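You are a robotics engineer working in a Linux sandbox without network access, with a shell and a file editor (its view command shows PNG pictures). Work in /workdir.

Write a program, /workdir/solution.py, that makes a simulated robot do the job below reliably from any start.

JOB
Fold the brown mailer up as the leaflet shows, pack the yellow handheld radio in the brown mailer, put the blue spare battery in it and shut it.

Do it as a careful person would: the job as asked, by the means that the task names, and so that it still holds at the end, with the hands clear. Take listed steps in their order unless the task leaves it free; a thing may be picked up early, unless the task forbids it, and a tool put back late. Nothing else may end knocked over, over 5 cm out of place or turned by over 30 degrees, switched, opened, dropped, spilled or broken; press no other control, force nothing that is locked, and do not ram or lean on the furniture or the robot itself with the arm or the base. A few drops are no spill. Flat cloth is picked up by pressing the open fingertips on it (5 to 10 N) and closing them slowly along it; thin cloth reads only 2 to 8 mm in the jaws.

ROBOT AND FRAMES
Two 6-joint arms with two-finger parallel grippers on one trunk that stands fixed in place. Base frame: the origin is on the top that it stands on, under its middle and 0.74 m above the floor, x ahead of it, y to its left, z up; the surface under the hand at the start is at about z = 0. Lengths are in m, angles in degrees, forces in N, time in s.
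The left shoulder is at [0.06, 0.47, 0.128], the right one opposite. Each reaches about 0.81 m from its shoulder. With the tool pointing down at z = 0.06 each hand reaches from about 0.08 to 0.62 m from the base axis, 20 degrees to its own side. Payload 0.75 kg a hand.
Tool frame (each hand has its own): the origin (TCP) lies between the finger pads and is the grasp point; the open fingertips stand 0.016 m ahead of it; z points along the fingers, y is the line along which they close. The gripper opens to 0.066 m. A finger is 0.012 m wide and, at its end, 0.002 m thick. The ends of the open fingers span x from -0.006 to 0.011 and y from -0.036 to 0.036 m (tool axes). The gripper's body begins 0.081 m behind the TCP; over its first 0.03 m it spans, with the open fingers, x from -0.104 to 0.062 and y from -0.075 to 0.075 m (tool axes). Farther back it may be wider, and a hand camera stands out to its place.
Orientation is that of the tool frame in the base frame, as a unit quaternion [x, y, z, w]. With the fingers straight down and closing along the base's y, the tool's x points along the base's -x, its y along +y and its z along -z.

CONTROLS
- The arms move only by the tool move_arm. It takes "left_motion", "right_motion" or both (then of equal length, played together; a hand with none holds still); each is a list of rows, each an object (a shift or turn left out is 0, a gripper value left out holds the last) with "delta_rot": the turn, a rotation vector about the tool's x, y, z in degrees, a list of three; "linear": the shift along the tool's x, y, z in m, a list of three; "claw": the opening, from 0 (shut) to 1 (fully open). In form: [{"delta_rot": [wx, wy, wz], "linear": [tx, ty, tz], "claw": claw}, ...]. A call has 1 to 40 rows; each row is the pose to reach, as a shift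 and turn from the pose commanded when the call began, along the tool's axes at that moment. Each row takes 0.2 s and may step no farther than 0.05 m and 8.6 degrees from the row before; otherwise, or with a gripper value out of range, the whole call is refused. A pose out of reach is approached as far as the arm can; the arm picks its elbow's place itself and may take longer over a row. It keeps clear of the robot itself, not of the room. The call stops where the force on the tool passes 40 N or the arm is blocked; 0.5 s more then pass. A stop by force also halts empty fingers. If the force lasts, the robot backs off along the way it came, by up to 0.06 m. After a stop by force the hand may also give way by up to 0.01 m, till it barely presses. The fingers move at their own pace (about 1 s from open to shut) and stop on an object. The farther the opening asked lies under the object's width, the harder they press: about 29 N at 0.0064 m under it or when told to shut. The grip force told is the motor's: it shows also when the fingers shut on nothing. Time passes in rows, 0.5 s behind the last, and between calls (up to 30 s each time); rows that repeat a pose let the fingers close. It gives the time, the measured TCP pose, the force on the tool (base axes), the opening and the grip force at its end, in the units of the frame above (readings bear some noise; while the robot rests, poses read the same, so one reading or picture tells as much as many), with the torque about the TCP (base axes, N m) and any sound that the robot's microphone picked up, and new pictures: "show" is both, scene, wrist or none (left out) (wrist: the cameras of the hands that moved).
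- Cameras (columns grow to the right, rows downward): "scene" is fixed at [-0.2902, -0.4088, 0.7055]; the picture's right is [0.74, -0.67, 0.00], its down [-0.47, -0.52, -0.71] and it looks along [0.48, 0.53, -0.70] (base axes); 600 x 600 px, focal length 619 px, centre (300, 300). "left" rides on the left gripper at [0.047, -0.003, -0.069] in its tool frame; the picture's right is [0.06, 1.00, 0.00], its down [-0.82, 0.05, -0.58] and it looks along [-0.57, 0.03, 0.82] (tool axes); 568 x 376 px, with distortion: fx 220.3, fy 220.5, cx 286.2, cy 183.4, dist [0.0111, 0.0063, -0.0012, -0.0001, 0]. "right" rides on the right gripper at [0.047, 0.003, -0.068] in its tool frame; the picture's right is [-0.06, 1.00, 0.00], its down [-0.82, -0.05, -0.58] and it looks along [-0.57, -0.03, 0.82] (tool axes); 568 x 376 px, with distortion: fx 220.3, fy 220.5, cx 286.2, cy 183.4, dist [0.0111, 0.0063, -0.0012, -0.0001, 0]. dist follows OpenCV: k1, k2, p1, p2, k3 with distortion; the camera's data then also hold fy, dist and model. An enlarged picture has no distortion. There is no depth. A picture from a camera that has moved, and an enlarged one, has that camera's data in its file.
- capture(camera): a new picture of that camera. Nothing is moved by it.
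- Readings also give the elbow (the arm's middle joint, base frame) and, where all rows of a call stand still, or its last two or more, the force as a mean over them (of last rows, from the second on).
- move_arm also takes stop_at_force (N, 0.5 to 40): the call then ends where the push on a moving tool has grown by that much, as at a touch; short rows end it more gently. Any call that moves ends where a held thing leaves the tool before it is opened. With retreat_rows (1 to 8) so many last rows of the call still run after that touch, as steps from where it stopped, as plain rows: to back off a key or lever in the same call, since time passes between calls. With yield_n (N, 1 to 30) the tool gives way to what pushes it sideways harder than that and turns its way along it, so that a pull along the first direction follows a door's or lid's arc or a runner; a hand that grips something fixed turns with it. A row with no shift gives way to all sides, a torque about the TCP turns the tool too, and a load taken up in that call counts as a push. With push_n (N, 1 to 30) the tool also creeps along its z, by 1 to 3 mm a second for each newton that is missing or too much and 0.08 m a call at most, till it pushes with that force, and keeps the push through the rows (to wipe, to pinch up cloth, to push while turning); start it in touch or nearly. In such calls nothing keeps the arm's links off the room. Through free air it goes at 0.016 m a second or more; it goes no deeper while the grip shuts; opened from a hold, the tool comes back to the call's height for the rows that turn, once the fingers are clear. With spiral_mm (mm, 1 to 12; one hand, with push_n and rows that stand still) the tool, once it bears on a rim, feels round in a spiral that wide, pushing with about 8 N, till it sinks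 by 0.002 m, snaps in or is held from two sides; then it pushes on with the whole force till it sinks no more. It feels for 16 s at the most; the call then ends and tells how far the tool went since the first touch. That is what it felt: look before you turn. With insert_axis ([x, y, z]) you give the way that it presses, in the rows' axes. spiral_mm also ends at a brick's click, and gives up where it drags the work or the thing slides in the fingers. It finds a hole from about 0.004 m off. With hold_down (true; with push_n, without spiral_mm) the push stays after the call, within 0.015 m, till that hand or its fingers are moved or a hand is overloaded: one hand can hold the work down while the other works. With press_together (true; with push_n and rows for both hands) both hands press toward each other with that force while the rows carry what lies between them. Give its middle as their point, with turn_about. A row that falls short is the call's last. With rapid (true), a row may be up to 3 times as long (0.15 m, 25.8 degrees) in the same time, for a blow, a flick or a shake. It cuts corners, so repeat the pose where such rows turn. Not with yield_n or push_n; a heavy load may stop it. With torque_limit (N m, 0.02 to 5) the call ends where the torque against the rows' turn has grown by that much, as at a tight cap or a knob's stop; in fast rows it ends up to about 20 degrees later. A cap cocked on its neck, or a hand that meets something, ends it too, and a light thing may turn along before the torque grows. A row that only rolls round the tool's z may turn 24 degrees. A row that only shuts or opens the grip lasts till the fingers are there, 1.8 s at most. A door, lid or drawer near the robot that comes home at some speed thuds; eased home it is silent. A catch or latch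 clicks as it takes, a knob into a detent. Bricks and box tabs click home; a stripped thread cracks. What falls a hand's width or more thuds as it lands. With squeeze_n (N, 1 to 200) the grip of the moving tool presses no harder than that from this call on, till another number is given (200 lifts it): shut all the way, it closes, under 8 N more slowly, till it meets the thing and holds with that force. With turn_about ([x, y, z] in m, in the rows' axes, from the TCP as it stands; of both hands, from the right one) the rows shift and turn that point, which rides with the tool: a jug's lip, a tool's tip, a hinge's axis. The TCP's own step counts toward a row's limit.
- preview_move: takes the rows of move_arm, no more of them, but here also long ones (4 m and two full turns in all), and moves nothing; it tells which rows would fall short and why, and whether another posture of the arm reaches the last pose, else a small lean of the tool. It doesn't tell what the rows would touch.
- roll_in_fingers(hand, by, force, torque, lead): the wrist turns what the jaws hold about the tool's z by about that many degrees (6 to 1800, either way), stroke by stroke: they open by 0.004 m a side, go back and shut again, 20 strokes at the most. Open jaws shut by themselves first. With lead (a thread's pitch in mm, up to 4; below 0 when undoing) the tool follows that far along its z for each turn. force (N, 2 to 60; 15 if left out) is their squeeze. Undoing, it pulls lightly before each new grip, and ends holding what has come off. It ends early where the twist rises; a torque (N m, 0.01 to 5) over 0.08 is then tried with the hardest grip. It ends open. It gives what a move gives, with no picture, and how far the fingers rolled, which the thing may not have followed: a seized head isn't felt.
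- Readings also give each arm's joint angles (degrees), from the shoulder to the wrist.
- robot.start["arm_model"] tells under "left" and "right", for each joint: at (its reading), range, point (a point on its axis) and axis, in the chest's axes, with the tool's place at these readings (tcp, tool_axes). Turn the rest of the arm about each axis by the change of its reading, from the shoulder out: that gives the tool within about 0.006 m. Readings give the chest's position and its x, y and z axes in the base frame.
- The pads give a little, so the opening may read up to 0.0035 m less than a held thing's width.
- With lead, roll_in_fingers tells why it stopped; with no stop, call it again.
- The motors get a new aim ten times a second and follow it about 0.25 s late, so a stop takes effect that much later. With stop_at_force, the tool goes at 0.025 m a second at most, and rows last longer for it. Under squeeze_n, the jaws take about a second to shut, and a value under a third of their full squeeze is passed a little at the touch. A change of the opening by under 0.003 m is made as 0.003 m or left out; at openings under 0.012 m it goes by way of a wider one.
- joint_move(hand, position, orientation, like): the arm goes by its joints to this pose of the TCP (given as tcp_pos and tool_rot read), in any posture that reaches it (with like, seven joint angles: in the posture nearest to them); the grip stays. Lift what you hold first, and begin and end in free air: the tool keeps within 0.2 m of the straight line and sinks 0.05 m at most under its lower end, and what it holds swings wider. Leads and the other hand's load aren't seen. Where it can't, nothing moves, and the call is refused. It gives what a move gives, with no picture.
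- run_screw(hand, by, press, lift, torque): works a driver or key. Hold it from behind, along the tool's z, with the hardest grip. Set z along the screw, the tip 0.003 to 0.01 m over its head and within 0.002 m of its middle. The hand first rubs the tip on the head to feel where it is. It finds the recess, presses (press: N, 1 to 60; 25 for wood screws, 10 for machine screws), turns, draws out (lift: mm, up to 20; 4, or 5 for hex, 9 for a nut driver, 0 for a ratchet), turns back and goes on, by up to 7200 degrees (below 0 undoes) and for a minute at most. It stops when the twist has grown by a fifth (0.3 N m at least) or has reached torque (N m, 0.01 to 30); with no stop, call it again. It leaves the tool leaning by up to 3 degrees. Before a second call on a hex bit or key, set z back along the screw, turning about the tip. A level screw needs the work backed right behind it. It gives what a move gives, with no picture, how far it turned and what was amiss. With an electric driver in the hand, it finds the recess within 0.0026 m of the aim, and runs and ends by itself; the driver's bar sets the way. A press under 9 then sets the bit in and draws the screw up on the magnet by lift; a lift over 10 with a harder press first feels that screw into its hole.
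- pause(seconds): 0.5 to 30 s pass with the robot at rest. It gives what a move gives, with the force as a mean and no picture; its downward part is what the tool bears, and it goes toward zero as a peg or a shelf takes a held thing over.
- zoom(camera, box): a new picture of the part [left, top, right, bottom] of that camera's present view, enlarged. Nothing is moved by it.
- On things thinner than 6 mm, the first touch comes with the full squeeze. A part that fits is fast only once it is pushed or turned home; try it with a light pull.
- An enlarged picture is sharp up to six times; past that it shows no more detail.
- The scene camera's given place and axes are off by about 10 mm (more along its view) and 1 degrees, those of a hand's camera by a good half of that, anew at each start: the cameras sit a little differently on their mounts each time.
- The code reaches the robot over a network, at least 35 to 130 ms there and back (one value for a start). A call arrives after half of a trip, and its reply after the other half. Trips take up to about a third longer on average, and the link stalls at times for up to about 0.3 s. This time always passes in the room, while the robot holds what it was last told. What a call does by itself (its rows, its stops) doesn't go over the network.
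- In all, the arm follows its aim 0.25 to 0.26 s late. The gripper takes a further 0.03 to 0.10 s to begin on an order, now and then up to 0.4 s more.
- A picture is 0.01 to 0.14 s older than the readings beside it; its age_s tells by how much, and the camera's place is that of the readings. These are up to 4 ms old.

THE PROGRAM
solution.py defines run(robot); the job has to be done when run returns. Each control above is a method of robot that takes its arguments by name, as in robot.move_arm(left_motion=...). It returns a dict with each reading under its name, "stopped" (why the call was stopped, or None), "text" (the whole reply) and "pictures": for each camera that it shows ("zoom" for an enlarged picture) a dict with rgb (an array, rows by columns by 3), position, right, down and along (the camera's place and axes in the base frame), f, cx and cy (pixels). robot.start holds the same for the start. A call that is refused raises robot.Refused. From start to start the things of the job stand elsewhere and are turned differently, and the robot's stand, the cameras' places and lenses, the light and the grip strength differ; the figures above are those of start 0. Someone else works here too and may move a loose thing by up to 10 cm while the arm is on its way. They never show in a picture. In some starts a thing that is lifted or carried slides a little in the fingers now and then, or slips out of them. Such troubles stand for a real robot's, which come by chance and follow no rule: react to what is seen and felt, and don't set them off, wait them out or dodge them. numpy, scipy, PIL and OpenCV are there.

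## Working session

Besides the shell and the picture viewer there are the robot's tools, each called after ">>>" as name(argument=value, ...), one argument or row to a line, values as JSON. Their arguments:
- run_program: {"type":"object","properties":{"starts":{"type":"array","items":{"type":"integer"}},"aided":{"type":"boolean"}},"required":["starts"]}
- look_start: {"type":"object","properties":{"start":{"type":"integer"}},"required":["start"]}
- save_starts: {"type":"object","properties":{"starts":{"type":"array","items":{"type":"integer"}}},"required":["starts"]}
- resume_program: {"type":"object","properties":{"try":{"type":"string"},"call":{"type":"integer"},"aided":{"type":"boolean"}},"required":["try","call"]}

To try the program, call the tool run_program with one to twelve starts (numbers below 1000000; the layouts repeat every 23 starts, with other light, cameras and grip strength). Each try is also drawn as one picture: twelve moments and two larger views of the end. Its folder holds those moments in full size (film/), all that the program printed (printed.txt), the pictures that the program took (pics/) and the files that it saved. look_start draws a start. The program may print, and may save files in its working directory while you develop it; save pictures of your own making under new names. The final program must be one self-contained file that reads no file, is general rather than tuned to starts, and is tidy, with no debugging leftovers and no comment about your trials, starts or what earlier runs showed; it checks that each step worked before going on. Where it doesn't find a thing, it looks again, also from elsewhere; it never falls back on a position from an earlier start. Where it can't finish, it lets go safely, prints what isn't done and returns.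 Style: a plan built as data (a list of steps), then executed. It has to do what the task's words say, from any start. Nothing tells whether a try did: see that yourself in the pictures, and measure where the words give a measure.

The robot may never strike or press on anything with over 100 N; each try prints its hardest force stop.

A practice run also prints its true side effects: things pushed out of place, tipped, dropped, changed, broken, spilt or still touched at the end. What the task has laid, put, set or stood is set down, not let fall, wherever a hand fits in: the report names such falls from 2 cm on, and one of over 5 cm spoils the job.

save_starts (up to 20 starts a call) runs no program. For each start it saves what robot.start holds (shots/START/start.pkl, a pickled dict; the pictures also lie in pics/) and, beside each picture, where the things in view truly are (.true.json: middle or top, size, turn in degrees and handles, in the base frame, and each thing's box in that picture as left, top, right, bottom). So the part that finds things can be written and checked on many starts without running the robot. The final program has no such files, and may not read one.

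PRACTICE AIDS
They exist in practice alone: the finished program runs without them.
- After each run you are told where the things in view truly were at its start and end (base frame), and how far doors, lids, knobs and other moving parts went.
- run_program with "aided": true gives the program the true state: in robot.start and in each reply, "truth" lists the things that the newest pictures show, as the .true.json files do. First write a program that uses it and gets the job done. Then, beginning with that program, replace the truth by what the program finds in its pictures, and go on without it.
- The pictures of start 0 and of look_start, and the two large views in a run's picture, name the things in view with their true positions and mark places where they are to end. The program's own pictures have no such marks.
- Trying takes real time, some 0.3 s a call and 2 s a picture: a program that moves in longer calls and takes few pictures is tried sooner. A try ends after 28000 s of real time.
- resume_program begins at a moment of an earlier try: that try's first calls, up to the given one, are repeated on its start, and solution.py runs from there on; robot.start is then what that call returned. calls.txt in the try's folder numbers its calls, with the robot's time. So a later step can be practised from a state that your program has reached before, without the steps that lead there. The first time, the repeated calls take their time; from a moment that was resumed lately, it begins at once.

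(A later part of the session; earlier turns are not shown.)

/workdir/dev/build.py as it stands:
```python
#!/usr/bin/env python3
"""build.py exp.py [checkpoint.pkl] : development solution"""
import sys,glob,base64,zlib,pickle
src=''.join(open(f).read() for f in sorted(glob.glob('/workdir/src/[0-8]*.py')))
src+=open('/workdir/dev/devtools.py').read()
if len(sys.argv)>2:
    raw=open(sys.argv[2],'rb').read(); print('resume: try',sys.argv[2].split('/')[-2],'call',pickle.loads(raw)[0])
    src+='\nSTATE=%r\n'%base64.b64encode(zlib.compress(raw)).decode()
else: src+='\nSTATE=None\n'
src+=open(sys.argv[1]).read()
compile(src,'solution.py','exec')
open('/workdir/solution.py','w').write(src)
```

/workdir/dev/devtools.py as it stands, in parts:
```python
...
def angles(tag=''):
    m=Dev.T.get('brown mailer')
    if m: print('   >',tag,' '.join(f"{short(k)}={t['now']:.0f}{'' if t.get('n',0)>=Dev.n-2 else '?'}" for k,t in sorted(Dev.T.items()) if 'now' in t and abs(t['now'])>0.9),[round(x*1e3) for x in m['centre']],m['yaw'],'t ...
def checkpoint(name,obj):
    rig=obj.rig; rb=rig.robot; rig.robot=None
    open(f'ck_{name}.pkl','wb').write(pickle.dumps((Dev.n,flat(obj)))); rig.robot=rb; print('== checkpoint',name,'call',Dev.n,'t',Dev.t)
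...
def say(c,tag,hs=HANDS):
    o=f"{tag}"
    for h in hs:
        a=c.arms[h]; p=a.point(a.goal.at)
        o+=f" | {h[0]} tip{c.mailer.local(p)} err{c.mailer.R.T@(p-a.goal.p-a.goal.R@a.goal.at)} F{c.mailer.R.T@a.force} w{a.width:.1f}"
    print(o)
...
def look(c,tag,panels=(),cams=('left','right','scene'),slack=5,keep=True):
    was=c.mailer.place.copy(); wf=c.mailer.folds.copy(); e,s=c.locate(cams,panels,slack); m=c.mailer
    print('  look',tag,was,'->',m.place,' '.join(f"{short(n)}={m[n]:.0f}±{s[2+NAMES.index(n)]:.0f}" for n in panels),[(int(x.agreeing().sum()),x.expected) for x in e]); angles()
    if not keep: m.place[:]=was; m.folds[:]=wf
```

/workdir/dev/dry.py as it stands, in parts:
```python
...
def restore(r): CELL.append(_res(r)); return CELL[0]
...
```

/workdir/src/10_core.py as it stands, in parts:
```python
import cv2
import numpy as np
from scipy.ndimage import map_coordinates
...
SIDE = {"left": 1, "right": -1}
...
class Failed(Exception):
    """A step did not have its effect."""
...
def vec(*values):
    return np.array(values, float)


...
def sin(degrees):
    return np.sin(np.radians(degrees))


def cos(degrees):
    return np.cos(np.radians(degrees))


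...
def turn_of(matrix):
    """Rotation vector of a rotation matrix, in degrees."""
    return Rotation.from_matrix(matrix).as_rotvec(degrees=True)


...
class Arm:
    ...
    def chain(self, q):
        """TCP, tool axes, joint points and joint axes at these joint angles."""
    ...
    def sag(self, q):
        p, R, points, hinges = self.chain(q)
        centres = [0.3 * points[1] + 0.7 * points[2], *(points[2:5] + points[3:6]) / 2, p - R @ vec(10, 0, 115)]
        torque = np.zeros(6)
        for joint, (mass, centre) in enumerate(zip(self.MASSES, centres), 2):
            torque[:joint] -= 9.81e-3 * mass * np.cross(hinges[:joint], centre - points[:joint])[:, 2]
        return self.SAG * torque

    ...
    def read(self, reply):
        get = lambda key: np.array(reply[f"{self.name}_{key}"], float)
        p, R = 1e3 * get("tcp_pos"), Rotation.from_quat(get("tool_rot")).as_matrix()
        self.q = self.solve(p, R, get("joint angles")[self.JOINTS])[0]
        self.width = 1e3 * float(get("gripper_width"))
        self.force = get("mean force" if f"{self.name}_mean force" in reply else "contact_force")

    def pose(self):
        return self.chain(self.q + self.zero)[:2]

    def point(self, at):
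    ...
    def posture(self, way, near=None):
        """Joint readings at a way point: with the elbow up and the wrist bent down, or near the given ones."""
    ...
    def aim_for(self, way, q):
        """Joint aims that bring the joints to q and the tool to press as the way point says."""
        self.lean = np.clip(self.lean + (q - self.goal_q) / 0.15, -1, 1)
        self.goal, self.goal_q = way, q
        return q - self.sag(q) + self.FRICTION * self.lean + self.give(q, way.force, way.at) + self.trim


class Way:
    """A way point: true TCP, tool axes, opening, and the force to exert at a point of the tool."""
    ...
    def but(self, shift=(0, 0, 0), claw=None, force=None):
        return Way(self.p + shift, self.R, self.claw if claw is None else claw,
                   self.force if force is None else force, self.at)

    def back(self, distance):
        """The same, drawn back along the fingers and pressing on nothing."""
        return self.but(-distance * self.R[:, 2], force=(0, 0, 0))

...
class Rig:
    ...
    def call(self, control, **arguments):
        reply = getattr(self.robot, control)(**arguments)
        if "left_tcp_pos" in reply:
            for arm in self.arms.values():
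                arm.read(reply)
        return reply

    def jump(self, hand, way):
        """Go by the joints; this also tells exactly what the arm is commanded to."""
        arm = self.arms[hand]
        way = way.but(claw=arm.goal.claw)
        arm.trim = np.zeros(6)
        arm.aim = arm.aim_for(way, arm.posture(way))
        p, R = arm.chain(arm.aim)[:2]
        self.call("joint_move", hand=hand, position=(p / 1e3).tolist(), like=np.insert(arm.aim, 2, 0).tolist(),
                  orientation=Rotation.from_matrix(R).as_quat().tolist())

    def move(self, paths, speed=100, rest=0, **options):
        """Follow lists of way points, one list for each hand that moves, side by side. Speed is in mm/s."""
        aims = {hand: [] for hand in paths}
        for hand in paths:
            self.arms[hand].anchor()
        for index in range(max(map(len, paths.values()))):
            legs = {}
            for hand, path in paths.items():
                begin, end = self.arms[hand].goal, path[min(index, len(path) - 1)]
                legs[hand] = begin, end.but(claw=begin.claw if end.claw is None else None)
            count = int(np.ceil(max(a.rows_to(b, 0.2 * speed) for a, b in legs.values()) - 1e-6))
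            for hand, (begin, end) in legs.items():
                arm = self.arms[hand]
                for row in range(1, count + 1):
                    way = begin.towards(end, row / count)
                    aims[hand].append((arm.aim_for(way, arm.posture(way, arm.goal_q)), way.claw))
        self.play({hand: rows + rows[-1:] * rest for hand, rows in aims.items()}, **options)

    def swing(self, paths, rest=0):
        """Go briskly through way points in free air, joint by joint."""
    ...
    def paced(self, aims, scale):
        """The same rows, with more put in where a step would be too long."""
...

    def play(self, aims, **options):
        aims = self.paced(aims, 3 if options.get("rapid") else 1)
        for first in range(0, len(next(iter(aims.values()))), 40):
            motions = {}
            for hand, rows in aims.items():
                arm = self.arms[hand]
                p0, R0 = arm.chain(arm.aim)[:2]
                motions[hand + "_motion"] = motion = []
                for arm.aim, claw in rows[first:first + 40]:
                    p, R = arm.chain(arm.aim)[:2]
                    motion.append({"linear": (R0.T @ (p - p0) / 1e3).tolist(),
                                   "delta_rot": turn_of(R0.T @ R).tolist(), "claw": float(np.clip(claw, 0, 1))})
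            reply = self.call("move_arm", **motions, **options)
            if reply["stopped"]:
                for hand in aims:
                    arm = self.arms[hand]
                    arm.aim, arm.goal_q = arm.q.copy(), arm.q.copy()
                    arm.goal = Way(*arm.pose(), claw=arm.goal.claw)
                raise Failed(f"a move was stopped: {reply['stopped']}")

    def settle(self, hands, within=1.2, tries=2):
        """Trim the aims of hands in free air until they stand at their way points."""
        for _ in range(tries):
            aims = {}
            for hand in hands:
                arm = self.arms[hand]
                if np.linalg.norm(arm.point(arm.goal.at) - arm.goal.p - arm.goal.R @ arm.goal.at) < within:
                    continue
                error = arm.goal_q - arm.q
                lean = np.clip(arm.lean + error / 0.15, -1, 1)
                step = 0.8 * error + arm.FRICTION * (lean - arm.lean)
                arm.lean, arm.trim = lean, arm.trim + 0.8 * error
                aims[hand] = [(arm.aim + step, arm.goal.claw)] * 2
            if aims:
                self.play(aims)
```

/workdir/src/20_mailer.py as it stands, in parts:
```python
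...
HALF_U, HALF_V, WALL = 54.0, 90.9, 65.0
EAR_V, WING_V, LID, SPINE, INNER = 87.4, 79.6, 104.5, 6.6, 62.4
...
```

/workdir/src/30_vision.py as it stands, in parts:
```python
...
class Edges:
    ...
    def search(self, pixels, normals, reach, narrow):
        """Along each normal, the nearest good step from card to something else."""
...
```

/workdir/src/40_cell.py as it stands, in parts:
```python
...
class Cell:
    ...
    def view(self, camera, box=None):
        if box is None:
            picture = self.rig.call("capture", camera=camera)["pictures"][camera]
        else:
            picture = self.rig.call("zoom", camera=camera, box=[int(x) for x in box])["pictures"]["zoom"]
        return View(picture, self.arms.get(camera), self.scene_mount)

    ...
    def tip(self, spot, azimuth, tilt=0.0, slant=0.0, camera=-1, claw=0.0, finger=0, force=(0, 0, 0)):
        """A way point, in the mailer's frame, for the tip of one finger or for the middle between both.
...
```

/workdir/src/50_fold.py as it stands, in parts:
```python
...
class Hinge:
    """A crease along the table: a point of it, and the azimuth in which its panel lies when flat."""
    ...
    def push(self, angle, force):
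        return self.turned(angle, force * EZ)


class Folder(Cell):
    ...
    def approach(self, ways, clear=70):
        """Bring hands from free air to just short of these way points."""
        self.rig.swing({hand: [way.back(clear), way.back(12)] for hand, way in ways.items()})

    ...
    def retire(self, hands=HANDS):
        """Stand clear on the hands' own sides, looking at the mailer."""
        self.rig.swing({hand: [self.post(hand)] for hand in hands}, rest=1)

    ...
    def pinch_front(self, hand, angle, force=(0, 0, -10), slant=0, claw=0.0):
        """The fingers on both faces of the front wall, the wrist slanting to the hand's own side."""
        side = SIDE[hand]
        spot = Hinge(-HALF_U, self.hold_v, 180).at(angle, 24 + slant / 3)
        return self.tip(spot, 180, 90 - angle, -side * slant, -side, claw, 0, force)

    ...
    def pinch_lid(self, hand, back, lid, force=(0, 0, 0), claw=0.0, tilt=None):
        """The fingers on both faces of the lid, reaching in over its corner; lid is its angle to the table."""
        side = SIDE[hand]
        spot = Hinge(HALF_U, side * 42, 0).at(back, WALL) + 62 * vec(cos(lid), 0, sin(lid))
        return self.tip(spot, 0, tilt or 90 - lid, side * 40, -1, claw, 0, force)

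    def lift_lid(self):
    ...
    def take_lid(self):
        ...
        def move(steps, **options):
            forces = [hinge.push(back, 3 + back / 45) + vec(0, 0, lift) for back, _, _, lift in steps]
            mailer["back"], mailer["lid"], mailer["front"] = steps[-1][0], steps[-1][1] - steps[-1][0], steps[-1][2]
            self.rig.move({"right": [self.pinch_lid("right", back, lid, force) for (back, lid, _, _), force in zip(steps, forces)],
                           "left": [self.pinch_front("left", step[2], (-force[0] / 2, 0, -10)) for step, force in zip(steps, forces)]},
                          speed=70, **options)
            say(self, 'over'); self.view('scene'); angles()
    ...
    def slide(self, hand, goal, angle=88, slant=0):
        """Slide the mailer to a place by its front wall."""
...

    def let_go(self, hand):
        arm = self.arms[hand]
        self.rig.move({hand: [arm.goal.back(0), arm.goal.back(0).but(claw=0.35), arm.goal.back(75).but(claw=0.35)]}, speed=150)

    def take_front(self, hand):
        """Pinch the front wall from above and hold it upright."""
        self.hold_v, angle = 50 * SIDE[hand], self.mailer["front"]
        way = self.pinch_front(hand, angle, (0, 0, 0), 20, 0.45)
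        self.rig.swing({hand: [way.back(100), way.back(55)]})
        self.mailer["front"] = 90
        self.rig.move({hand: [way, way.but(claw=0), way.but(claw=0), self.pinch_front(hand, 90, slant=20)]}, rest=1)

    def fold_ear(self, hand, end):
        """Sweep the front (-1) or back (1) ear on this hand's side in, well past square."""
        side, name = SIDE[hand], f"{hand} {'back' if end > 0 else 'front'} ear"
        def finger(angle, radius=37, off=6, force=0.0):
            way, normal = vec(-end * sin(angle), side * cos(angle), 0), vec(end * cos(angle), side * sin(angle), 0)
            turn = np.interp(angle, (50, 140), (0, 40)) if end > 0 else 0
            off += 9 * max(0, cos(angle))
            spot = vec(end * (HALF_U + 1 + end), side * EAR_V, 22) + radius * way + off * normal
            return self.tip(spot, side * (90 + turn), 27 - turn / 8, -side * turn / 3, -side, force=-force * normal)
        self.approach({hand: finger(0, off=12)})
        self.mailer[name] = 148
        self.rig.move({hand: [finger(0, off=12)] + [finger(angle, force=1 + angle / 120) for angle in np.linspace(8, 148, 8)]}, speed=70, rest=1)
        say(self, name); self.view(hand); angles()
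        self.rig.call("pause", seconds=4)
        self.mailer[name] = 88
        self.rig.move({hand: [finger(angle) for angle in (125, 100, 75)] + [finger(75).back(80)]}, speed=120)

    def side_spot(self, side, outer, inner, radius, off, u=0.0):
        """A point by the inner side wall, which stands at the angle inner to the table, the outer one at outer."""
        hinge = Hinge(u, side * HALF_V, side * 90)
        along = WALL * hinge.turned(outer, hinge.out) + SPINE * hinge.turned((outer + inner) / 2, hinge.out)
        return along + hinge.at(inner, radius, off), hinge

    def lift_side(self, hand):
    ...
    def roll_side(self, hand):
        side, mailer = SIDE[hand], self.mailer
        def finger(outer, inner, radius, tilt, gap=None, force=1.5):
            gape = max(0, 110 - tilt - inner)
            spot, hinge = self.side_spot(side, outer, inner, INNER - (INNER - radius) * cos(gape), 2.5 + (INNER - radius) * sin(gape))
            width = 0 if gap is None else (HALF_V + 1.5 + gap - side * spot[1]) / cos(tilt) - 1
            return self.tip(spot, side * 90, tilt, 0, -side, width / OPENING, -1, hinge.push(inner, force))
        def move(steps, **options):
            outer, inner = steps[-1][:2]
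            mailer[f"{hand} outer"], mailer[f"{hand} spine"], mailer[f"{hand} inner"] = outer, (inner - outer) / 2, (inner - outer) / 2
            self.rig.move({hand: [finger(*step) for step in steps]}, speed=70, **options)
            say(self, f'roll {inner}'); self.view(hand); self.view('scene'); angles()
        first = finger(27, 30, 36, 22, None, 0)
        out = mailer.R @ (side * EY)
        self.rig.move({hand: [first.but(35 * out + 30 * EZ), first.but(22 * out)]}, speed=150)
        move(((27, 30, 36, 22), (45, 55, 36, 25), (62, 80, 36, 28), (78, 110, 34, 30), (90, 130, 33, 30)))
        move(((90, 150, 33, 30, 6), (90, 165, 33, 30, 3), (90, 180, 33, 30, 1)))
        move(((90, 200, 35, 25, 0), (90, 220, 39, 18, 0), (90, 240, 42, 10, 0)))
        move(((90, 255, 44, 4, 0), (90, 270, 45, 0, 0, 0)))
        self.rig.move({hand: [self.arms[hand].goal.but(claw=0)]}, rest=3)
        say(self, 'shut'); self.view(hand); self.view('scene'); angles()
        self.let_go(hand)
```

View /workdir/tmp/a.png

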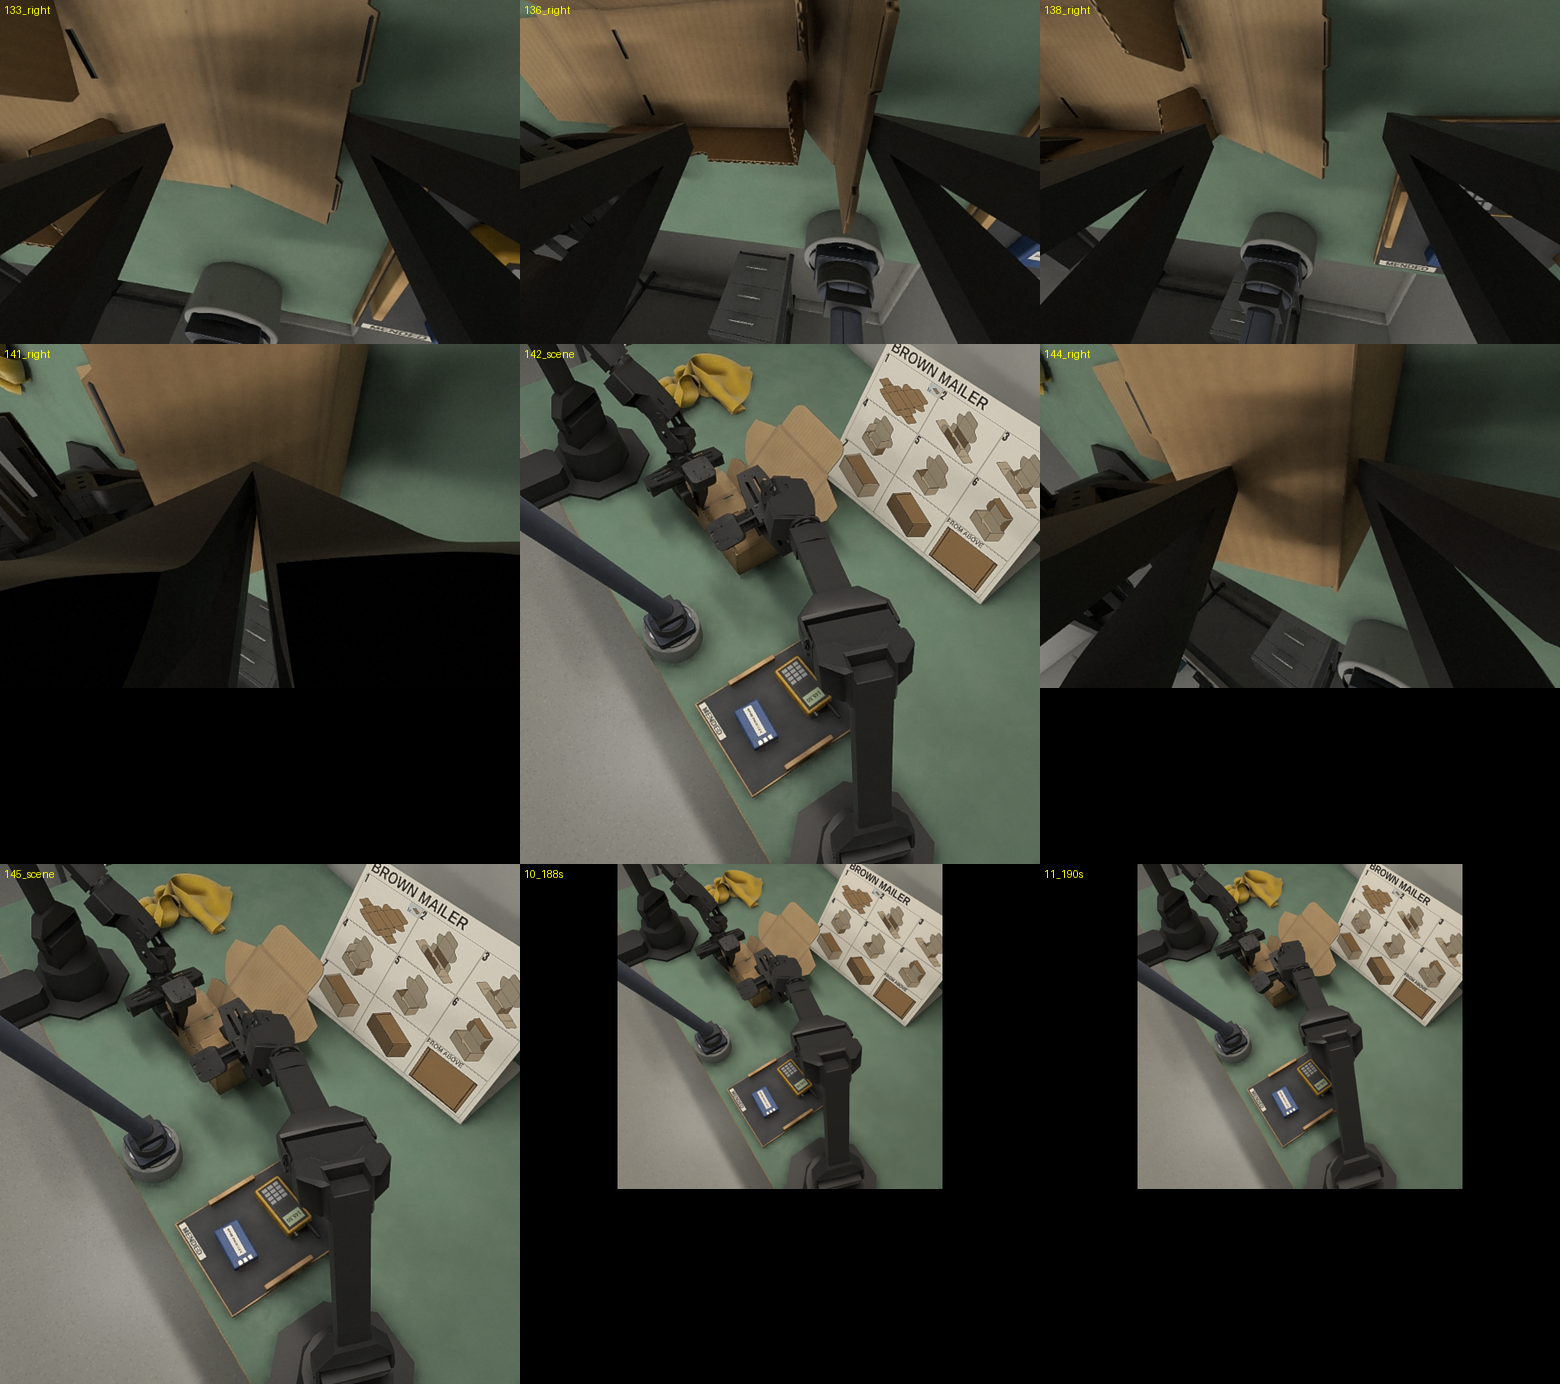

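```bash
cd /workdir && python3 - <<'E'
p='src/10_core.py'; s=open(p).read()
old=s[s.index("    def jump(self, hand, way):"):s.index("    def move(self, paths")]
new='''    def command(self, hand, aim):
        """Go by the joints; this also tells exactly what the arm is commanded to."""
        arm = self.arms[hand]
        arm.aim, (p, R) = aim, arm.chain(aim)[:2]
        self.call("joint_move", hand=hand, position=(p / 1e3).tolist(), like=np.insert(aim, 2, 0).tolist(),
                  orientation=Rotation.from_matrix(R).as_quat().tolist())

    def jump(self, hand, way):
        arm = self.arms[hand]
        arm.trim = np.zeros(6)
        self.command(hand, arm.aim_for(way.but(claw=arm.goal.claw), arm.posture(way)))

'''
s=s.replace(old,new)
old=s[s.index("    def play(self, aims"):s.index("    def settle(self")]
new='''    def play(self, aims, holding=False, **options):
        """Send rows of joint aims. Card that only passes between the fingers may leave them; what is held may not."""
        aims = self.paced(aims, 3 if options.get("rapid") else 1)
        while any(aims.values()):
            motions = {}
            for hand, rows in aims.items():
                arm = self.arms[hand]
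                p0, R0 = arm.chain(arm.aim)[:2]
                motions[hand + "_motion"] = motion = []
                for arm.aim, claw in rows[:40]:
                    p, R = arm.chain(arm.aim)[:2]
                    motion.append({"linear": (R0.T @ (p - p0) / 1e3).tolist(),
                                   "delta_rot": turn_of(R0.T @ R).tolist(), "claw": float(np.clip(claw, 0, 1))})
            stopped, done = self.call("move_arm", **motions, **options)["stopped"], 40
            if stopped and (holding or "left the tool" not in stopped):
                for hand in aims:
                    self.arms[hand].halt()
                raise Failed(f"a move was stopped: {stopped}")
            if stopped:
                row = re.search(r"row (\\d+)", stopped)
                done = int(row.group(1)) if row else 1
                for hand, rows in aims.items():
                    self.command(hand, rows[done - 1][0])
            aims = {hand: rows[done:] for hand, rows in aims.items()}

'''
s=s.replace(old,new)
s=s.replace('''    def pose(self):
        return self.chain(self.q + self.zero)[:2]
''','''    def halt(self):
        """Take note that a stop has left the arm commanded to about where it is."""
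        self.aim, self.goal_q = self.q - self.sag(self.q), self.q.copy()
        self.goal = Way(*self.pose(), claw=self.goal.claw)

    def pose(self):
        return self.chain(self.q + self.zero)[:2]
''')
s=s.replace("import cv2\n","import re\n\nimport cv2\n",1)
open(p,'w').write(s)
E
cat > dev/e10.py <<'E'
def run(robot):
    c=restore(robot)
    c.roll_side('right')
    c.retire(['right']); c.view('right'); c.view('scene'); angles(); checkpoint('side1',c)
E
sed -i "s/say(self, f'roll {inner}'); self.view(hand); self.view('scene'); angles()/say(self, f'roll {inner}', [hand]); self.view(hand); angles()/; s/say(self, 'shut'); self.view(hand); self.view('scene'); angles()/say(self, 'shut'); self.view(hand); angles()/" src/50_fold.py
python3 dev/build.py dev/e10.py runs/025_start14/ck_lift.pkl
```

```text
resume: try 025_start14 call 106
```

>>> resume_program(
  try="025_start14",
  call=106,
  aided=true,
)

```text
start 14: the program ran to its end; ended at 199 s after 16 calls; force stops 0; side effects: parcel front is still touched; picture: runs/026_start14/film.png
truly, at the start (base frame, m): brown mailer middle [0.156, 0.147, 0.002], turned -92.0 degrees; yellow handheld radio middle [0.136, -0.223, 0.021], turned -86.0 degrees; brown mailer inside top [0.16, 0.147, 0.003], turned -92.0 degrees; blue spare battery middle [0.035, -0.221, 0.019], turned -93.0 degrees; brown mailer lid middle [0.327, 0.141, 0.002], turned to -0.0 degrees (shut 90.0, open 0.0); brown mailer back wall middle [0.242, 0.144, 0.002], turned to -0.0 degrees (shut 90.0, open 0.0); brown mailer left lid wing middle [0.331, 0.244, 0.002], turned to 0.0 degrees (shut 90.0, open 0.0); brown mailer left back ear middle [0.245, 0.255, 0.002], turned to 0.0 degrees (shut 90.0, open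 0.0); brown mailer tuck flap middle [0.408, 0.138, 0.002], turned to -0.0 degrees (shut 90.0, open 0.0); brown mailer right lid wing middle [0.323, 0.037, 0.002], turned to 0.0 degrees (shut 90.0, open 0.0); brown mailer right back ear middle [0.237, 0.033, 0.002], turned to 0.0 degrees (shut 90.0, open 0.0); brown mailer left outer wall middle [0.161, 0.271, 0.002], turned to -0.0 degrees (shut 90.0, open 0.0); brown mailer left wall top middle [0.162, 0.307, 0.002], turned to 0.0 degrees (shut 90.0, open 0.0); brown mailer right inner wall middle [0.148, -0.047, 0.002], turned to 0.0 degrees (shut 90.0, open 0.0); mailer leaflet middle [0.565, -0.026, 0.133], turned -82.0 degrees; brown mailer right outer wall middle [0.151, 0.024, 0.002], turned to -0.0 degrees (shut 90.0, open 0.0)
truly, at the end (base frame, m): brown mailer middle [0.218, 0.137, 0.009], turned -90.0 degrees; yellow handheld radio middle [0.136, -0.223, 0.021], turned -86.0 degrees; brown mailer inside top [0.222, 0.137, 0.01], turned -90.0 degrees; blue spare battery middle [0.035, -0.221, 0.019], turned -93.0 degrees; brown mailer left front ear middle [0.164, 0.251, 0.033], turned to 0.1 degrees (shut 90.0, open 0.0); brown mailer front wall middle [0.164, 0.14, 0.041], turned to 89.8 degrees (shut 90.0, open 0.0); brown mailer left outer wall middle [0.218, 0.261, 0.002], turned to 2.5 degrees (shut 90.0, open 0.0); brown mailer right inner wall middle [0.217, 0.035, 0.091], turned to 62.9 degrees (shut 90.0, open 0.0); brown mailer right wall top middle [0.217, 0.008, 0.071], turned to 31.5 degrees (shut 90.0, open 0.0); brown mailer left wall top middle [0.218, 0.296, 0.002], turned to 1.4 degrees (shut 90.0, open 0.0); brown mailer left back ear middle [0.286, 0.25, 0.03], turned to -0.7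 degrees (shut 90.0, open 0.0); brown mailer back wall middle [0.286, 0.139, 0.038], turned to 64.9 degrees (shut 90.0, open 0.0); brown mailer right outer wall middle [0.217, 0.027, 0.041], turned to 50.3 degrees (shut 90.0, open 0.0); brown mailer right lid wing middle [0.337, 0.04, 0.11], turned to 1.1 degrees (shut 90.0, open 0.0); brown mailer right front ear middle [0.187, 0.053, 0.045], turned to 91.9 degrees (shut 90.0, open 0.0); brown mailer right back ear middle [0.263, 0.05, 0.053], turned to 84.7 degrees (shut 90.0, open 0.0)
truly, parts that move: brown mailer lid turns from 90 (shut) to 0 (open) degrees: -0 at the start, -21.6 to -0 on the way, -21.6 at the end; brown mailer back wall turns from 90 (shut) to 0 (open) degrees: -0 at the start, -0 to 66.2 on the way, 64.9 at the end; brown mailer left lid wing turns from 90 (shut) to 0 (open) degrees: 0 at the start, 0 to 0.2 on the way, 0.2 at the end; brown mailer left back ear turns from 90 (shut) to 0 (open) degrees: 0 at the start, -0.8 to 0 on the way, -0.7 at the end; brown mailer tuck flap turns from 90 (shut) to 0 (open) degrees: -0 at the start, -0 to -0 on the way, -0 at the end; brown mailer right lid wing turns from 90 (shut) to 0 (open) degrees: 0 at the start, 0 to 1.2 on the way, 1.1 at the end; brown mailer right back ear turns from 90 (shut) to 0 (open) degrees: 0 at the start, 0 to 96.2 on the way, 84.7 at the end; brown mailer left outer wall turns from 90 (shut) to 0 (open) degrees: -0 at the start, -0 to 2.5 on the way, 2.5 at the end
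roll 130 | r tip[  1.1 -72.1  96.5] err[ 1.1 -2.7 -3.1] F[-2.3 -8.3  0.3] w0.0
   >  back=66 front=90 lid=-21 Rbe=91 Rfe=98 Rinner=12 Rwing=1 Router=91 Rtop=24 [217, 143, 2] -89.0 tilt 0
roll 180 | r tip[  1.2 -50.7  79.6] err[1.2 2.5 5.9] F[-1.1 -2.4  6.9] w46.4
   >  back=66 front=90 lid=-21 Rbe=96 Rfe=99 Rinner=13 Rwing=1 Router=91 Rtop=63 [218, 143, 2] -89.0 tilt 0
   !! 112 ['stopped in row 4 (right hand): the held thing left the tool; the commanded pose is now the measured one']
roll 240 | r tip[  4.1 -60.4  36.8] err[4.1 1.  3.8] F[-0.8 -3.4  4.1] w31.2
   >  back=66 front=90 lid=-21? Rbe=89 Rfe=96 Rinner=95 Rwing=1 Router=89 Rtop=53 [218, 144, 2] -89.0 tilt 0
roll 270 | r tip[  4.2 -75.1  32.4] err[ 4.2  6.7 10.9] F[-1.4 -4.3  5.1] w20.7
   >  back=66 front=90 lid=-21 Rbe=89 Rfe=92 Rinner=110 Rwing=1 Router=89 Rtop=50 [218, 144, 2] -89.0 tilt 0
shut | l tip[-54.1  52.4  30.3] err[-0.   1.4 -1.9] F[-0.8  0.4 -0.3] w2.0 | r tip[  4.  -75.1  32.5] err[ 4.   6.7 11. ] F[-1.3 -4.9  5.8] w20.7
   >  back=66 front=90 lid=-21 Rbe=89 Rfe=92 Rinner=112 Rwing=1 Router=89 Rtop=49 [218, 144, 2] -89.0 tilt 0
   >  back=65 front=90 Louter=2 Ltop=1 lid=-22? Rbe=85 Rfe=92 Rinner=63 Rwing=1 Router=50 Rtop=32 [218, 137, 9] -90.0 tilt 4
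== checkpoint side1 call 122 t 198.7
```

```bash
cd /workdir && cat > dev/e11.py <<'E'
def run(robot):
    c=restore(robot); self=c
    for a in (139,146):
        c.mailer['front']=a
        c.rig.move({'left':[c.pinch_front('left',a,(0,0,-5))]},rest=2); say(c,f'front {a}',['left']); c.view('left'); angles()
    c.rig.call('pause',seconds=6); c.view('left'); angles()
    c.mailer['front']=118; c.rig.move({'left':[c.pinch_front('left',118)]})
    c.lift_lid(); c.slide('left',vec(165,180,-15),115); c.take_lid(); checkpoint('lid',c)
    mailer, hinge = self.mailer, Hinge(HALF_U, 0, 0)
    def move(steps, **options):
        forces = [hinge.push(back, 3 + back / 45) + vec(0, 0, lift) for back, _, _, lift in steps]
        mailer["back"], mailer["lid"], mailer["front"] = steps[-1][0], steps[-1][1] - steps[-1][0], steps[-1][2]
        self.rig.move({"right": [self.pinch_lid("right", back, lid, force) for (back, lid, _, _), force in zip(steps, forces)],
                       "left": [self.pinch_front("left", step[2], (-force[0] / 2, 0, -10)) for step, force in zip(steps, forces)]},
                      speed=70, **options)
        say(self, 'over'); self.view('scene'); angles()
    move(((15, 58, 115, 0), (35, 70, 112, -1), (55, 80, 105, -2), (75, 88, 95, -3)))
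    move(((95, 88, 82, -3), (115, 84, 78, -3), (138, 80, 76, -4)), rest=1)
    move(((148, 80, 74, -5),), rest=1)
    move(((158, 80, 74, -6),), rest=1)
    self.rig.call("pause", seconds=6)
    mailer["back"], mailer["lid"], mailer["front"] = 88, -20, 82
    self.rig.move({"right": [self.pinch_lid("right", back, lid) for back, lid in ((135, 78), (115, 75), (100, 72), (88, 70))],
                   "left": [self.pinch_front("left", 85)]})
    way = self.pinch_lid("right", 88, 70, claw=0.4)
    self.rig.move({"right": [way, way.back(100)]}, speed=150)
    c.rig.swing({'right':[c.tip((130,-220,170),0,10,-25)]})
    c.slide('left',vec(215,138,0),85); c.let_go('left'); c.retire(); look(c,'back',['front','back','lid','tuck']); checkpoint('back',c)
E
python3 dev/build.py dev/e11.py runs/020_start14/ck_front.pkl; python3 dev/dry.py | grep -v "r.finger/lid"; python3 dev/dry.py | grep "hands"
```

```text
resume: try 020_start14 call 53
  3s run 4 {hands: 9, l.table: 7, l.rail/back: 4}
  49s let_go run 7 {l.finger/front: 2}
time 50
  3s run 4 {hands: 9, l.table: 7, l.rail/back: 4}
```

>>> resume_program(
  try="020_start14",
  call=53,
  aided=true,
)

```text
start 14: the program ran to its end; ended at 149 s after 39 calls; force stops 0; side effects: none; picture: runs/027_start14/film.png
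truly, at the start (base frame, m): brown mailer middle [0.156, 0.147, 0.002], turned -92.0 degrees; yellow handheld radio middle [0.136, -0.223, 0.021], turned -86.0 degrees; brown mailer inside top [0.16, 0.147, 0.003], turned -92.0 degrees; blue spare battery middle [0.035, -0.221, 0.019], turned -93.0 degrees; brown mailer lid middle [0.327, 0.141, 0.002], turned to -0.0 degrees (shut 90.0, open 0.0); brown mailer back wall middle [0.242, 0.144, 0.002], turned to -0.0 degrees (shut 90.0, open 0.0); brown mailer left lid wing middle [0.331, 0.244, 0.002], turned to 0.0 degrees (shut 90.0, open 0.0); brown mailer left back ear middle [0.245, 0.255, 0.002], turned to 0.0 degrees (shut 90.0, open 0.0); brown mailer tuck flap middle [0.408, 0.138, 0.002], turned to -0.0 degrees (shut 90.0, open 0.0); brown mailer right lid wing middle [0.323, 0.037, 0.002], turned to 0.0 degrees (shut 90.0, open 0.0); brown mailer right back ear middle [0.237, 0.033, 0.002], turned to 0.0 degrees (shut 90.0, open 0.0); brown mailer left outer wall middle [0.161, 0.271, 0.002], turned to -0.0 degrees (shut 90.0, open 0.0); brown mailer left wall top middle [0.162, 0.307, 0.002], turned to 0.0 degrees (shut 90.0, open 0.0); brown mailer right inner wall middle [0.148, -0.047, 0.002], turned to 0.0 degrees (shut 90.0, open 0.0); mailer leaflet middle [0.565, -0.026, 0.133], turned -82.0 degrees; brown mailer right outer wall middle [0.151, 0.024, 0.002], turned to -0.0 degrees (shut 90.0, open 0.0)
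truly, at the end (base frame, m): brown mailer middle [0.219, 0.143, 0.002], turned -90.0 degrees; yellow handheld radio middle [0.136, -0.223, 0.021], turned -86.0 degrees; brown mailer inside top [0.223, 0.143, 0.003], turned -90.0 degrees; blue spare battery middle [0.035, -0.221, 0.019], turned -93.0 degrees; brown mailer left lid wing middle [0.308, 0.248, 0.111], turned to 0.2 degrees (shut 90.0, open 0.0); brown mailer right lid wing middle [0.309, 0.041, 0.111], turned to -0.1 degrees (shut 90.0, open 0.0); brown mailer right front ear middle [0.162, 0.032, 0.032], turned to -1.0 degrees (shut 90.0, open 0.0); brown mailer left front ear middle [0.161, 0.254, 0.032], turned to -0.0 degrees (shut 90.0, open 0.0); brown mailer left back ear middle [0.282, 0.254, 0.032], turned to -15.3 degrees (shut 90.0, open 0.0); brown mailer right back ear middle [0.284, 0.034, 0.032], turned to -15.3 degrees (shut 90.0, open 0.0); brown mailer right wall top middle [0.22, -0.016, 0.002], turned to 0.0 degrees (shut 90.0, open 0.0); brown mailer left wall top middle [0.218, 0.303, 0.002], turned to 0.0 degrees (shut 90.0, open 0.0); brown mailer left outer wall middle [0.218, 0.267, 0.002], turned to 0.4 degrees (shut 90.0, open 0.0); brown mailer right outer wall middle [0.22, 0.02, 0.002], turned to 0.1 degrees (shut 90.0, open 0.0); brown mailer right inner wall middle [0.221, -0.051, 0.002], turned to 0.0 degrees (shut 90.0, open 0.0); brown mailer lid middle [0.309, 0.144, 0.111], turned to -23.5 degrees (shut 90.0, open 0.0)
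truly, parts that move: brown mailer lid turns from 90 (shut) to 0 (open) degrees: -0 at the start, -69.3 to 84.6 on the way, -23.5 at the end; brown mailer back wall turns from 90 (shut) to 0 (open) degrees: -0 at the start, -0 to 150.5 on the way, 82.4 at the end; brown mailer left lid wing turns from 90 (shut) to 0 (open) degrees: 0 at the start, 0 to 0.2 on the way, 0.2 at the end; brown mailer left back ear turns from 90 (shut) to 0 (open) degrees: 0 at the start, -35.5 to 0.3 on the way, -15.3 at the end; brown mailer tuck flap turns from 90 (shut) to 0 (open) degrees: -0 at the start, -1.5 to 8.5 on the way, -0.9 at the end; brown mailer right lid wing turns from 90 (shut) to 0 (open) degrees: 0 at the start, -0.1 to 0.1 on the way, -0.1 at the end; brown mailer right back ear turns from 90 (shut) to 0 (open) degrees: 0 at the start, -35.5 to 0.2 on the way, -15.3 at the end; brown mailer left outer wall turns from 90 (shut) to 0 (open) degrees: -0 at the start, -0 to 2 on the way, 0.4 at the end
front 139 | l tip[-38.1  25.3  17.6] err[-2.2  0.3  0.4] F[-5.9  1.9  5.4] w2.0
   >  front=138 Rfe=-3 [156, 148, 2] -132.0 tilt 0
front 146 | l tip[-36.   24.7  16.9] err[-1.9 -0.3  2. ] F[-6.3  2.2  7.9] w2.7
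   >  front=140 Rfe=-8 [157, 146, 2] -132.0 tilt 0
   >  front=142 Rfe=-11 [157, 146, 2] -132.0 tilt 0
edge | l tip[-44.4  25.3  21.9] err[-1.7  0.3 -0.8] F[-0.6 -0.   4.9] w2.0 | r tip[279.1 -26.9  -0.2] err[-3.4 -1.9 -0.9] F[ 9.  -2.4  5.6] w65.9
lifted | r tip[271.5 -28.6  38.3] err[-4.9 -3.6 -7.2] F[ 6.3 -1.  -1.6] w65.9
   >  back=5 front=120 lid=6 Rfe=-1 tuck=2 [153, 152, 2] -133.0 tilt 0
up | l tip[-55.9  26.5  24.1] err[-6.   1.5 -1. ] F[-0.6  0.1 10.4] w2.0 | r tip[120.3 -25.2 167.1] err[ 0.3 -0.2  4.6] F[ 3.5 -5.7  5.7] w65.9
   >  front=103 lid=85 Rfe=-1 tuck=8 [153, 153, 2] -132.0 tilt 0
  look lid [165. 180. -15.] -> [163.  179.5 -16.4] back=1±0 lid=36±1 tuck=-2±1 [(111, 210), (435, 546)]
   >  front=116 Lfe=-1 lid=37 Rfe=-1 tuck=1 [166, 182, 2] -106.0 tilt 0
pinched | l tip[-43.6  24.9  22.2] err[-0.9 -0.1 -1. ] F[-2.5  2.4  6.9] w2.0 | r tip[158.1 -41.   47.1] err[-0.7  1.  -1.9] F[ 2.7  5.8 -1.5] w2.0
   >  front=116 Lfe=-1 lid=49 Rfe=-1 tuck=1 [166, 182, 2] -106.0 tilt 0
== checkpoint lid call 74 t 121.4
over | l tip[-55.4  27.9  24.2] err[-3.5  2.9 -1.2] F[-3.3  0.2 11.4] w2.0 | r tip[ 94.9 -42.1 122.7] err[21.9 -0.1 -3.6] F[ 9.7 -3.7 -0.2] w2.7
   >  back=9 front=114 Lfe=-1 Louter=2 lid=69 Rfe=-1 [159, 186, 17] -107.0 tilt 17
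over | l tip[-65.7  29.6  23.8] err[-5.9  4.6 -0.9] F[-10.3   3.6  20.4] w2.3 | r tip[ 51.4 -36.2 124.3] err[35.   5.8 18.2] F[ 9.  -8.8 25.2] w3.5
   >  back=113 front=79 lid=-28 Rfe=-1 tuck=-2 [159, 187, 2] -107.0 tilt 0
over | l tip[-64.2  26.3  23.5] err[-3.6  1.3 -1. ] F[-3.9 -2.5  7.3] w2.0 | r tip[  1.  -40.8 101.8] err[-8.6  1.2  4.8] F[ 1.8  2.7 14.8] w2.3
   >  back=140 front=76 Lbe=-5 lid=-56 Rbe=-5 Rfe=-1 tuck=-2 [160, 182, 2] -109.0 tilt 0
over | l tip[-64.2  26.3  23.5] err[-3.6  1.3 -1.1] F[-3.6 -0.1 10.1] w2.0 | r tip[ -1.4 -41.   97.9] err[-5.9  1.  11. ] F[ 2.7 -5.  20.5] w2.3
   >  back=144 front=75 Lbe=-14 lid=-61 Rbe=-14 Rfe=-1 tuck=-2 [160, 182, 2] -109.0 tilt 0
  look back [215. 138.   0.] -> [215.9 141.1   0.4] front=82±0 back=82±0 lid=-23±1 tuck=-4±1 [(292, 450), (242, 447), (250, 404)]
   >  back=82? front=84? Lbe=-15 lid=-24 Rbe=-15 Rfe=-1 [219, 143, 2] -90.0 tilt 0
== checkpoint back call 92 t 148.6
```

```bash
cd /workdir && python3 - <<'E'
p='src/50_fold.py'; s=open(p).read()
old=s[s.index("    def fold_ear("):s.index("    def side_spot(")]
new='''    def fold_ear(self, hand, end):
        """Sweep the front (-1) or back (1) ear on this hand's side in, well past square."""
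        side, name = SIDE[hand], f"{hand} {'back' if end > 0 else 'front'} ear"
        def finger(angle, force=0.0, off=6, radius=38):
            way, normal = vec(-end * sin(angle), side * cos(angle), 0), vec(end * cos(angle), side * sin(angle), 0)
            turn, slant = (np.interp(angle, (30, 140), (0, 30)), np.interp(angle, (0, 60, 140), (0, 12, 2))) if end > 0 else (0, 0)
            off += 5 * max(0, cos(angle))
            spot = vec(end * (HALF_U + 2 + end), side * EAR_V, 24) + radius * way + off * normal
            return self.tip(spot, side * (90 + turn), 28, side * slant, -side, force=-force * normal)
        start, last = self.mailer[name], 152 if end > 0 else 140
        self.approach({hand: finger(start, off=13)})
        self.mailer[name] = last
        self.rig.move({hand: [finger(start, off=13)] + [finger(angle, 1 + angle / 150) for angle in np.linspace(start + 8, last, 8)]}, speed=70, rest=1)
        say(self, name); self.view(hand); angles()
        self.rig.call("pause", seconds=4)
        self.mailer[name] = 88
        self.rig.move({hand: [finger(angle) for angle in (125, 100, 75)] + [finger(75).back(80)]}, speed=120)

'''
s=s.replace(old,new)
s=s.replace("(90, 150, 33, 30, 6), (90, 165, 33, 30, 3), (90, 180, 33, 30, 1)","(90, 150, 33, 30, 8), (90, 165, 33, 30, 6), (90, 180, 33, 30, 4, 3)")
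s=s.replace("(90, 200, 35, 25, 0), (90, 220, 39, 18, 0), (90, 240, 42, 10, 0)","(90, 200, 35, 25, 3, 3), (90, 220, 39, 18, 2, 2), (90, 240, 42, 10, 2)")
s=s.replace("(90, 255, 44, 4, 0), (90, 270, 45, 0, 0, 0)","(90, 255, 44, 4, 1), (90, 270, 45, 0, 0, 0)")
s=s.replace("arm.goal.back(0).but(claw=0.35), arm.goal.back(75).but(claw=0.35)]}","arm.goal.back(0).but(claw=claw), arm.goal.back(0).but(claw=claw), arm.goal.back(75).but(claw=claw)]}").replace("def let_go(self, hand):","def let_go(self, hand, claw=0.35):")
s=s.replace("        self.let_go(hand)\n","        self.let_go(hand, 0.55)\n")
open(p,'w').write(s)
E
cat > dev/e9.py <<'E'
def run(robot):
    c=restore(robot); c.mailer['left back ear']=c.mailer['right back ear']=-15
    c.take_front('left'); say(c,'held'); angles()
    c.fold_ear('right',1); angles(); c.fold_ear('right',-1)
    c.lift_side('right'); c.view('right'); angles(); checkpoint('lift',c); c.roll_side('right')
    c.retire(['right']); c.view('right'); c.view('scene'); angles(); checkpoint('side1',c)
E
python3 dev/build.py dev/e9.py runs/027_start14/ck_back.pkl; python3 dev/dry.py -v
```

```text
resume: try 027_start14 call 92
  1s take_front run 4 {} l[ 73 -24 143  -6  39 -20]
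  4s take_front run 10 {l.finger/front: -1} l[ 65 -10 142  13  30 -40]
  7s approach fold_ear 11 {r.rail/Rwing: 7, r.finger/Rbe: 2, r.finger/Rwing: 1} r[  57   27   91   27   40 -132]
  11s fold_ear run 17 {r.rail/Rwing: 1, r.finger/Rwing: 0, r.finger/Rbe: -1, r.cam/Rwing: 5} r[ 73  34  81 -10  38 -62]
  17s fold_ear run 7 {} r[ 74  12 102 -11  37 -76]
  18s approach fold_ear 5 {} r[  76   16  109   17   28 -108]
  21s fold_ear run 12 {r.finger/Rfe: -1} r[  72   30   88   17   35 -111]
  27s fold_ear run 7 {r.finger/Rfe: 1} r[  68   11  103   19   40 -115]
  29s approach crack 4 {} r[  65   18  105   10   47 -112]
  30s crack lift_side 5 {} r[  66   20  104   10   45 -112] l[ 65 -10 142  13  30 -40]
  32s crack lift_side 5 {} r[  66   17  100    9   52 -111]
  34s lift_side run 9 {} r[  71   31   60    7   78 -104]
  36s lift_side run 5 {} r[  65   10   96    9   63 -110]
  38s roll_side run 9 {} r[  61    7  120   22   34 -126]
  42s roll_side run 15 {} r[  69   23   84   18   44 -113]
  44s roll_side run 7 {} r[  68   25   89   20   38 -116]
  45s roll_side run 4 {hands: 12} r[  71   38   68    7   64 -104]
  47s roll_side run 4 {hands: 8, r.finger/Router: 0, r.finger/Rinner: 0, r.finger/Rspine: 2} r[  72   44   57    4   78 -102]
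  48s roll_side run 4 {hands: 12, r.finger/Rfe: 0, r.finger/Router: 2, r.finger/Rbe: 0, r.finger/Rinner: 2, r.finger/Rspine: 2} r[  72   44   57    4   78 -102]
  51s let_go roll_side 9 {hands: 7, r.finger/Rfe: 0, r.finger/Router: 0, r.finger/Rbe: 0, r.finger/Rinner: 0, r.finger/Rspine: 2} r[  72   42   47    4   90 -102]
  53s retire run 8 {} r[ 68  17  76   8  75 -16]
time 53
```

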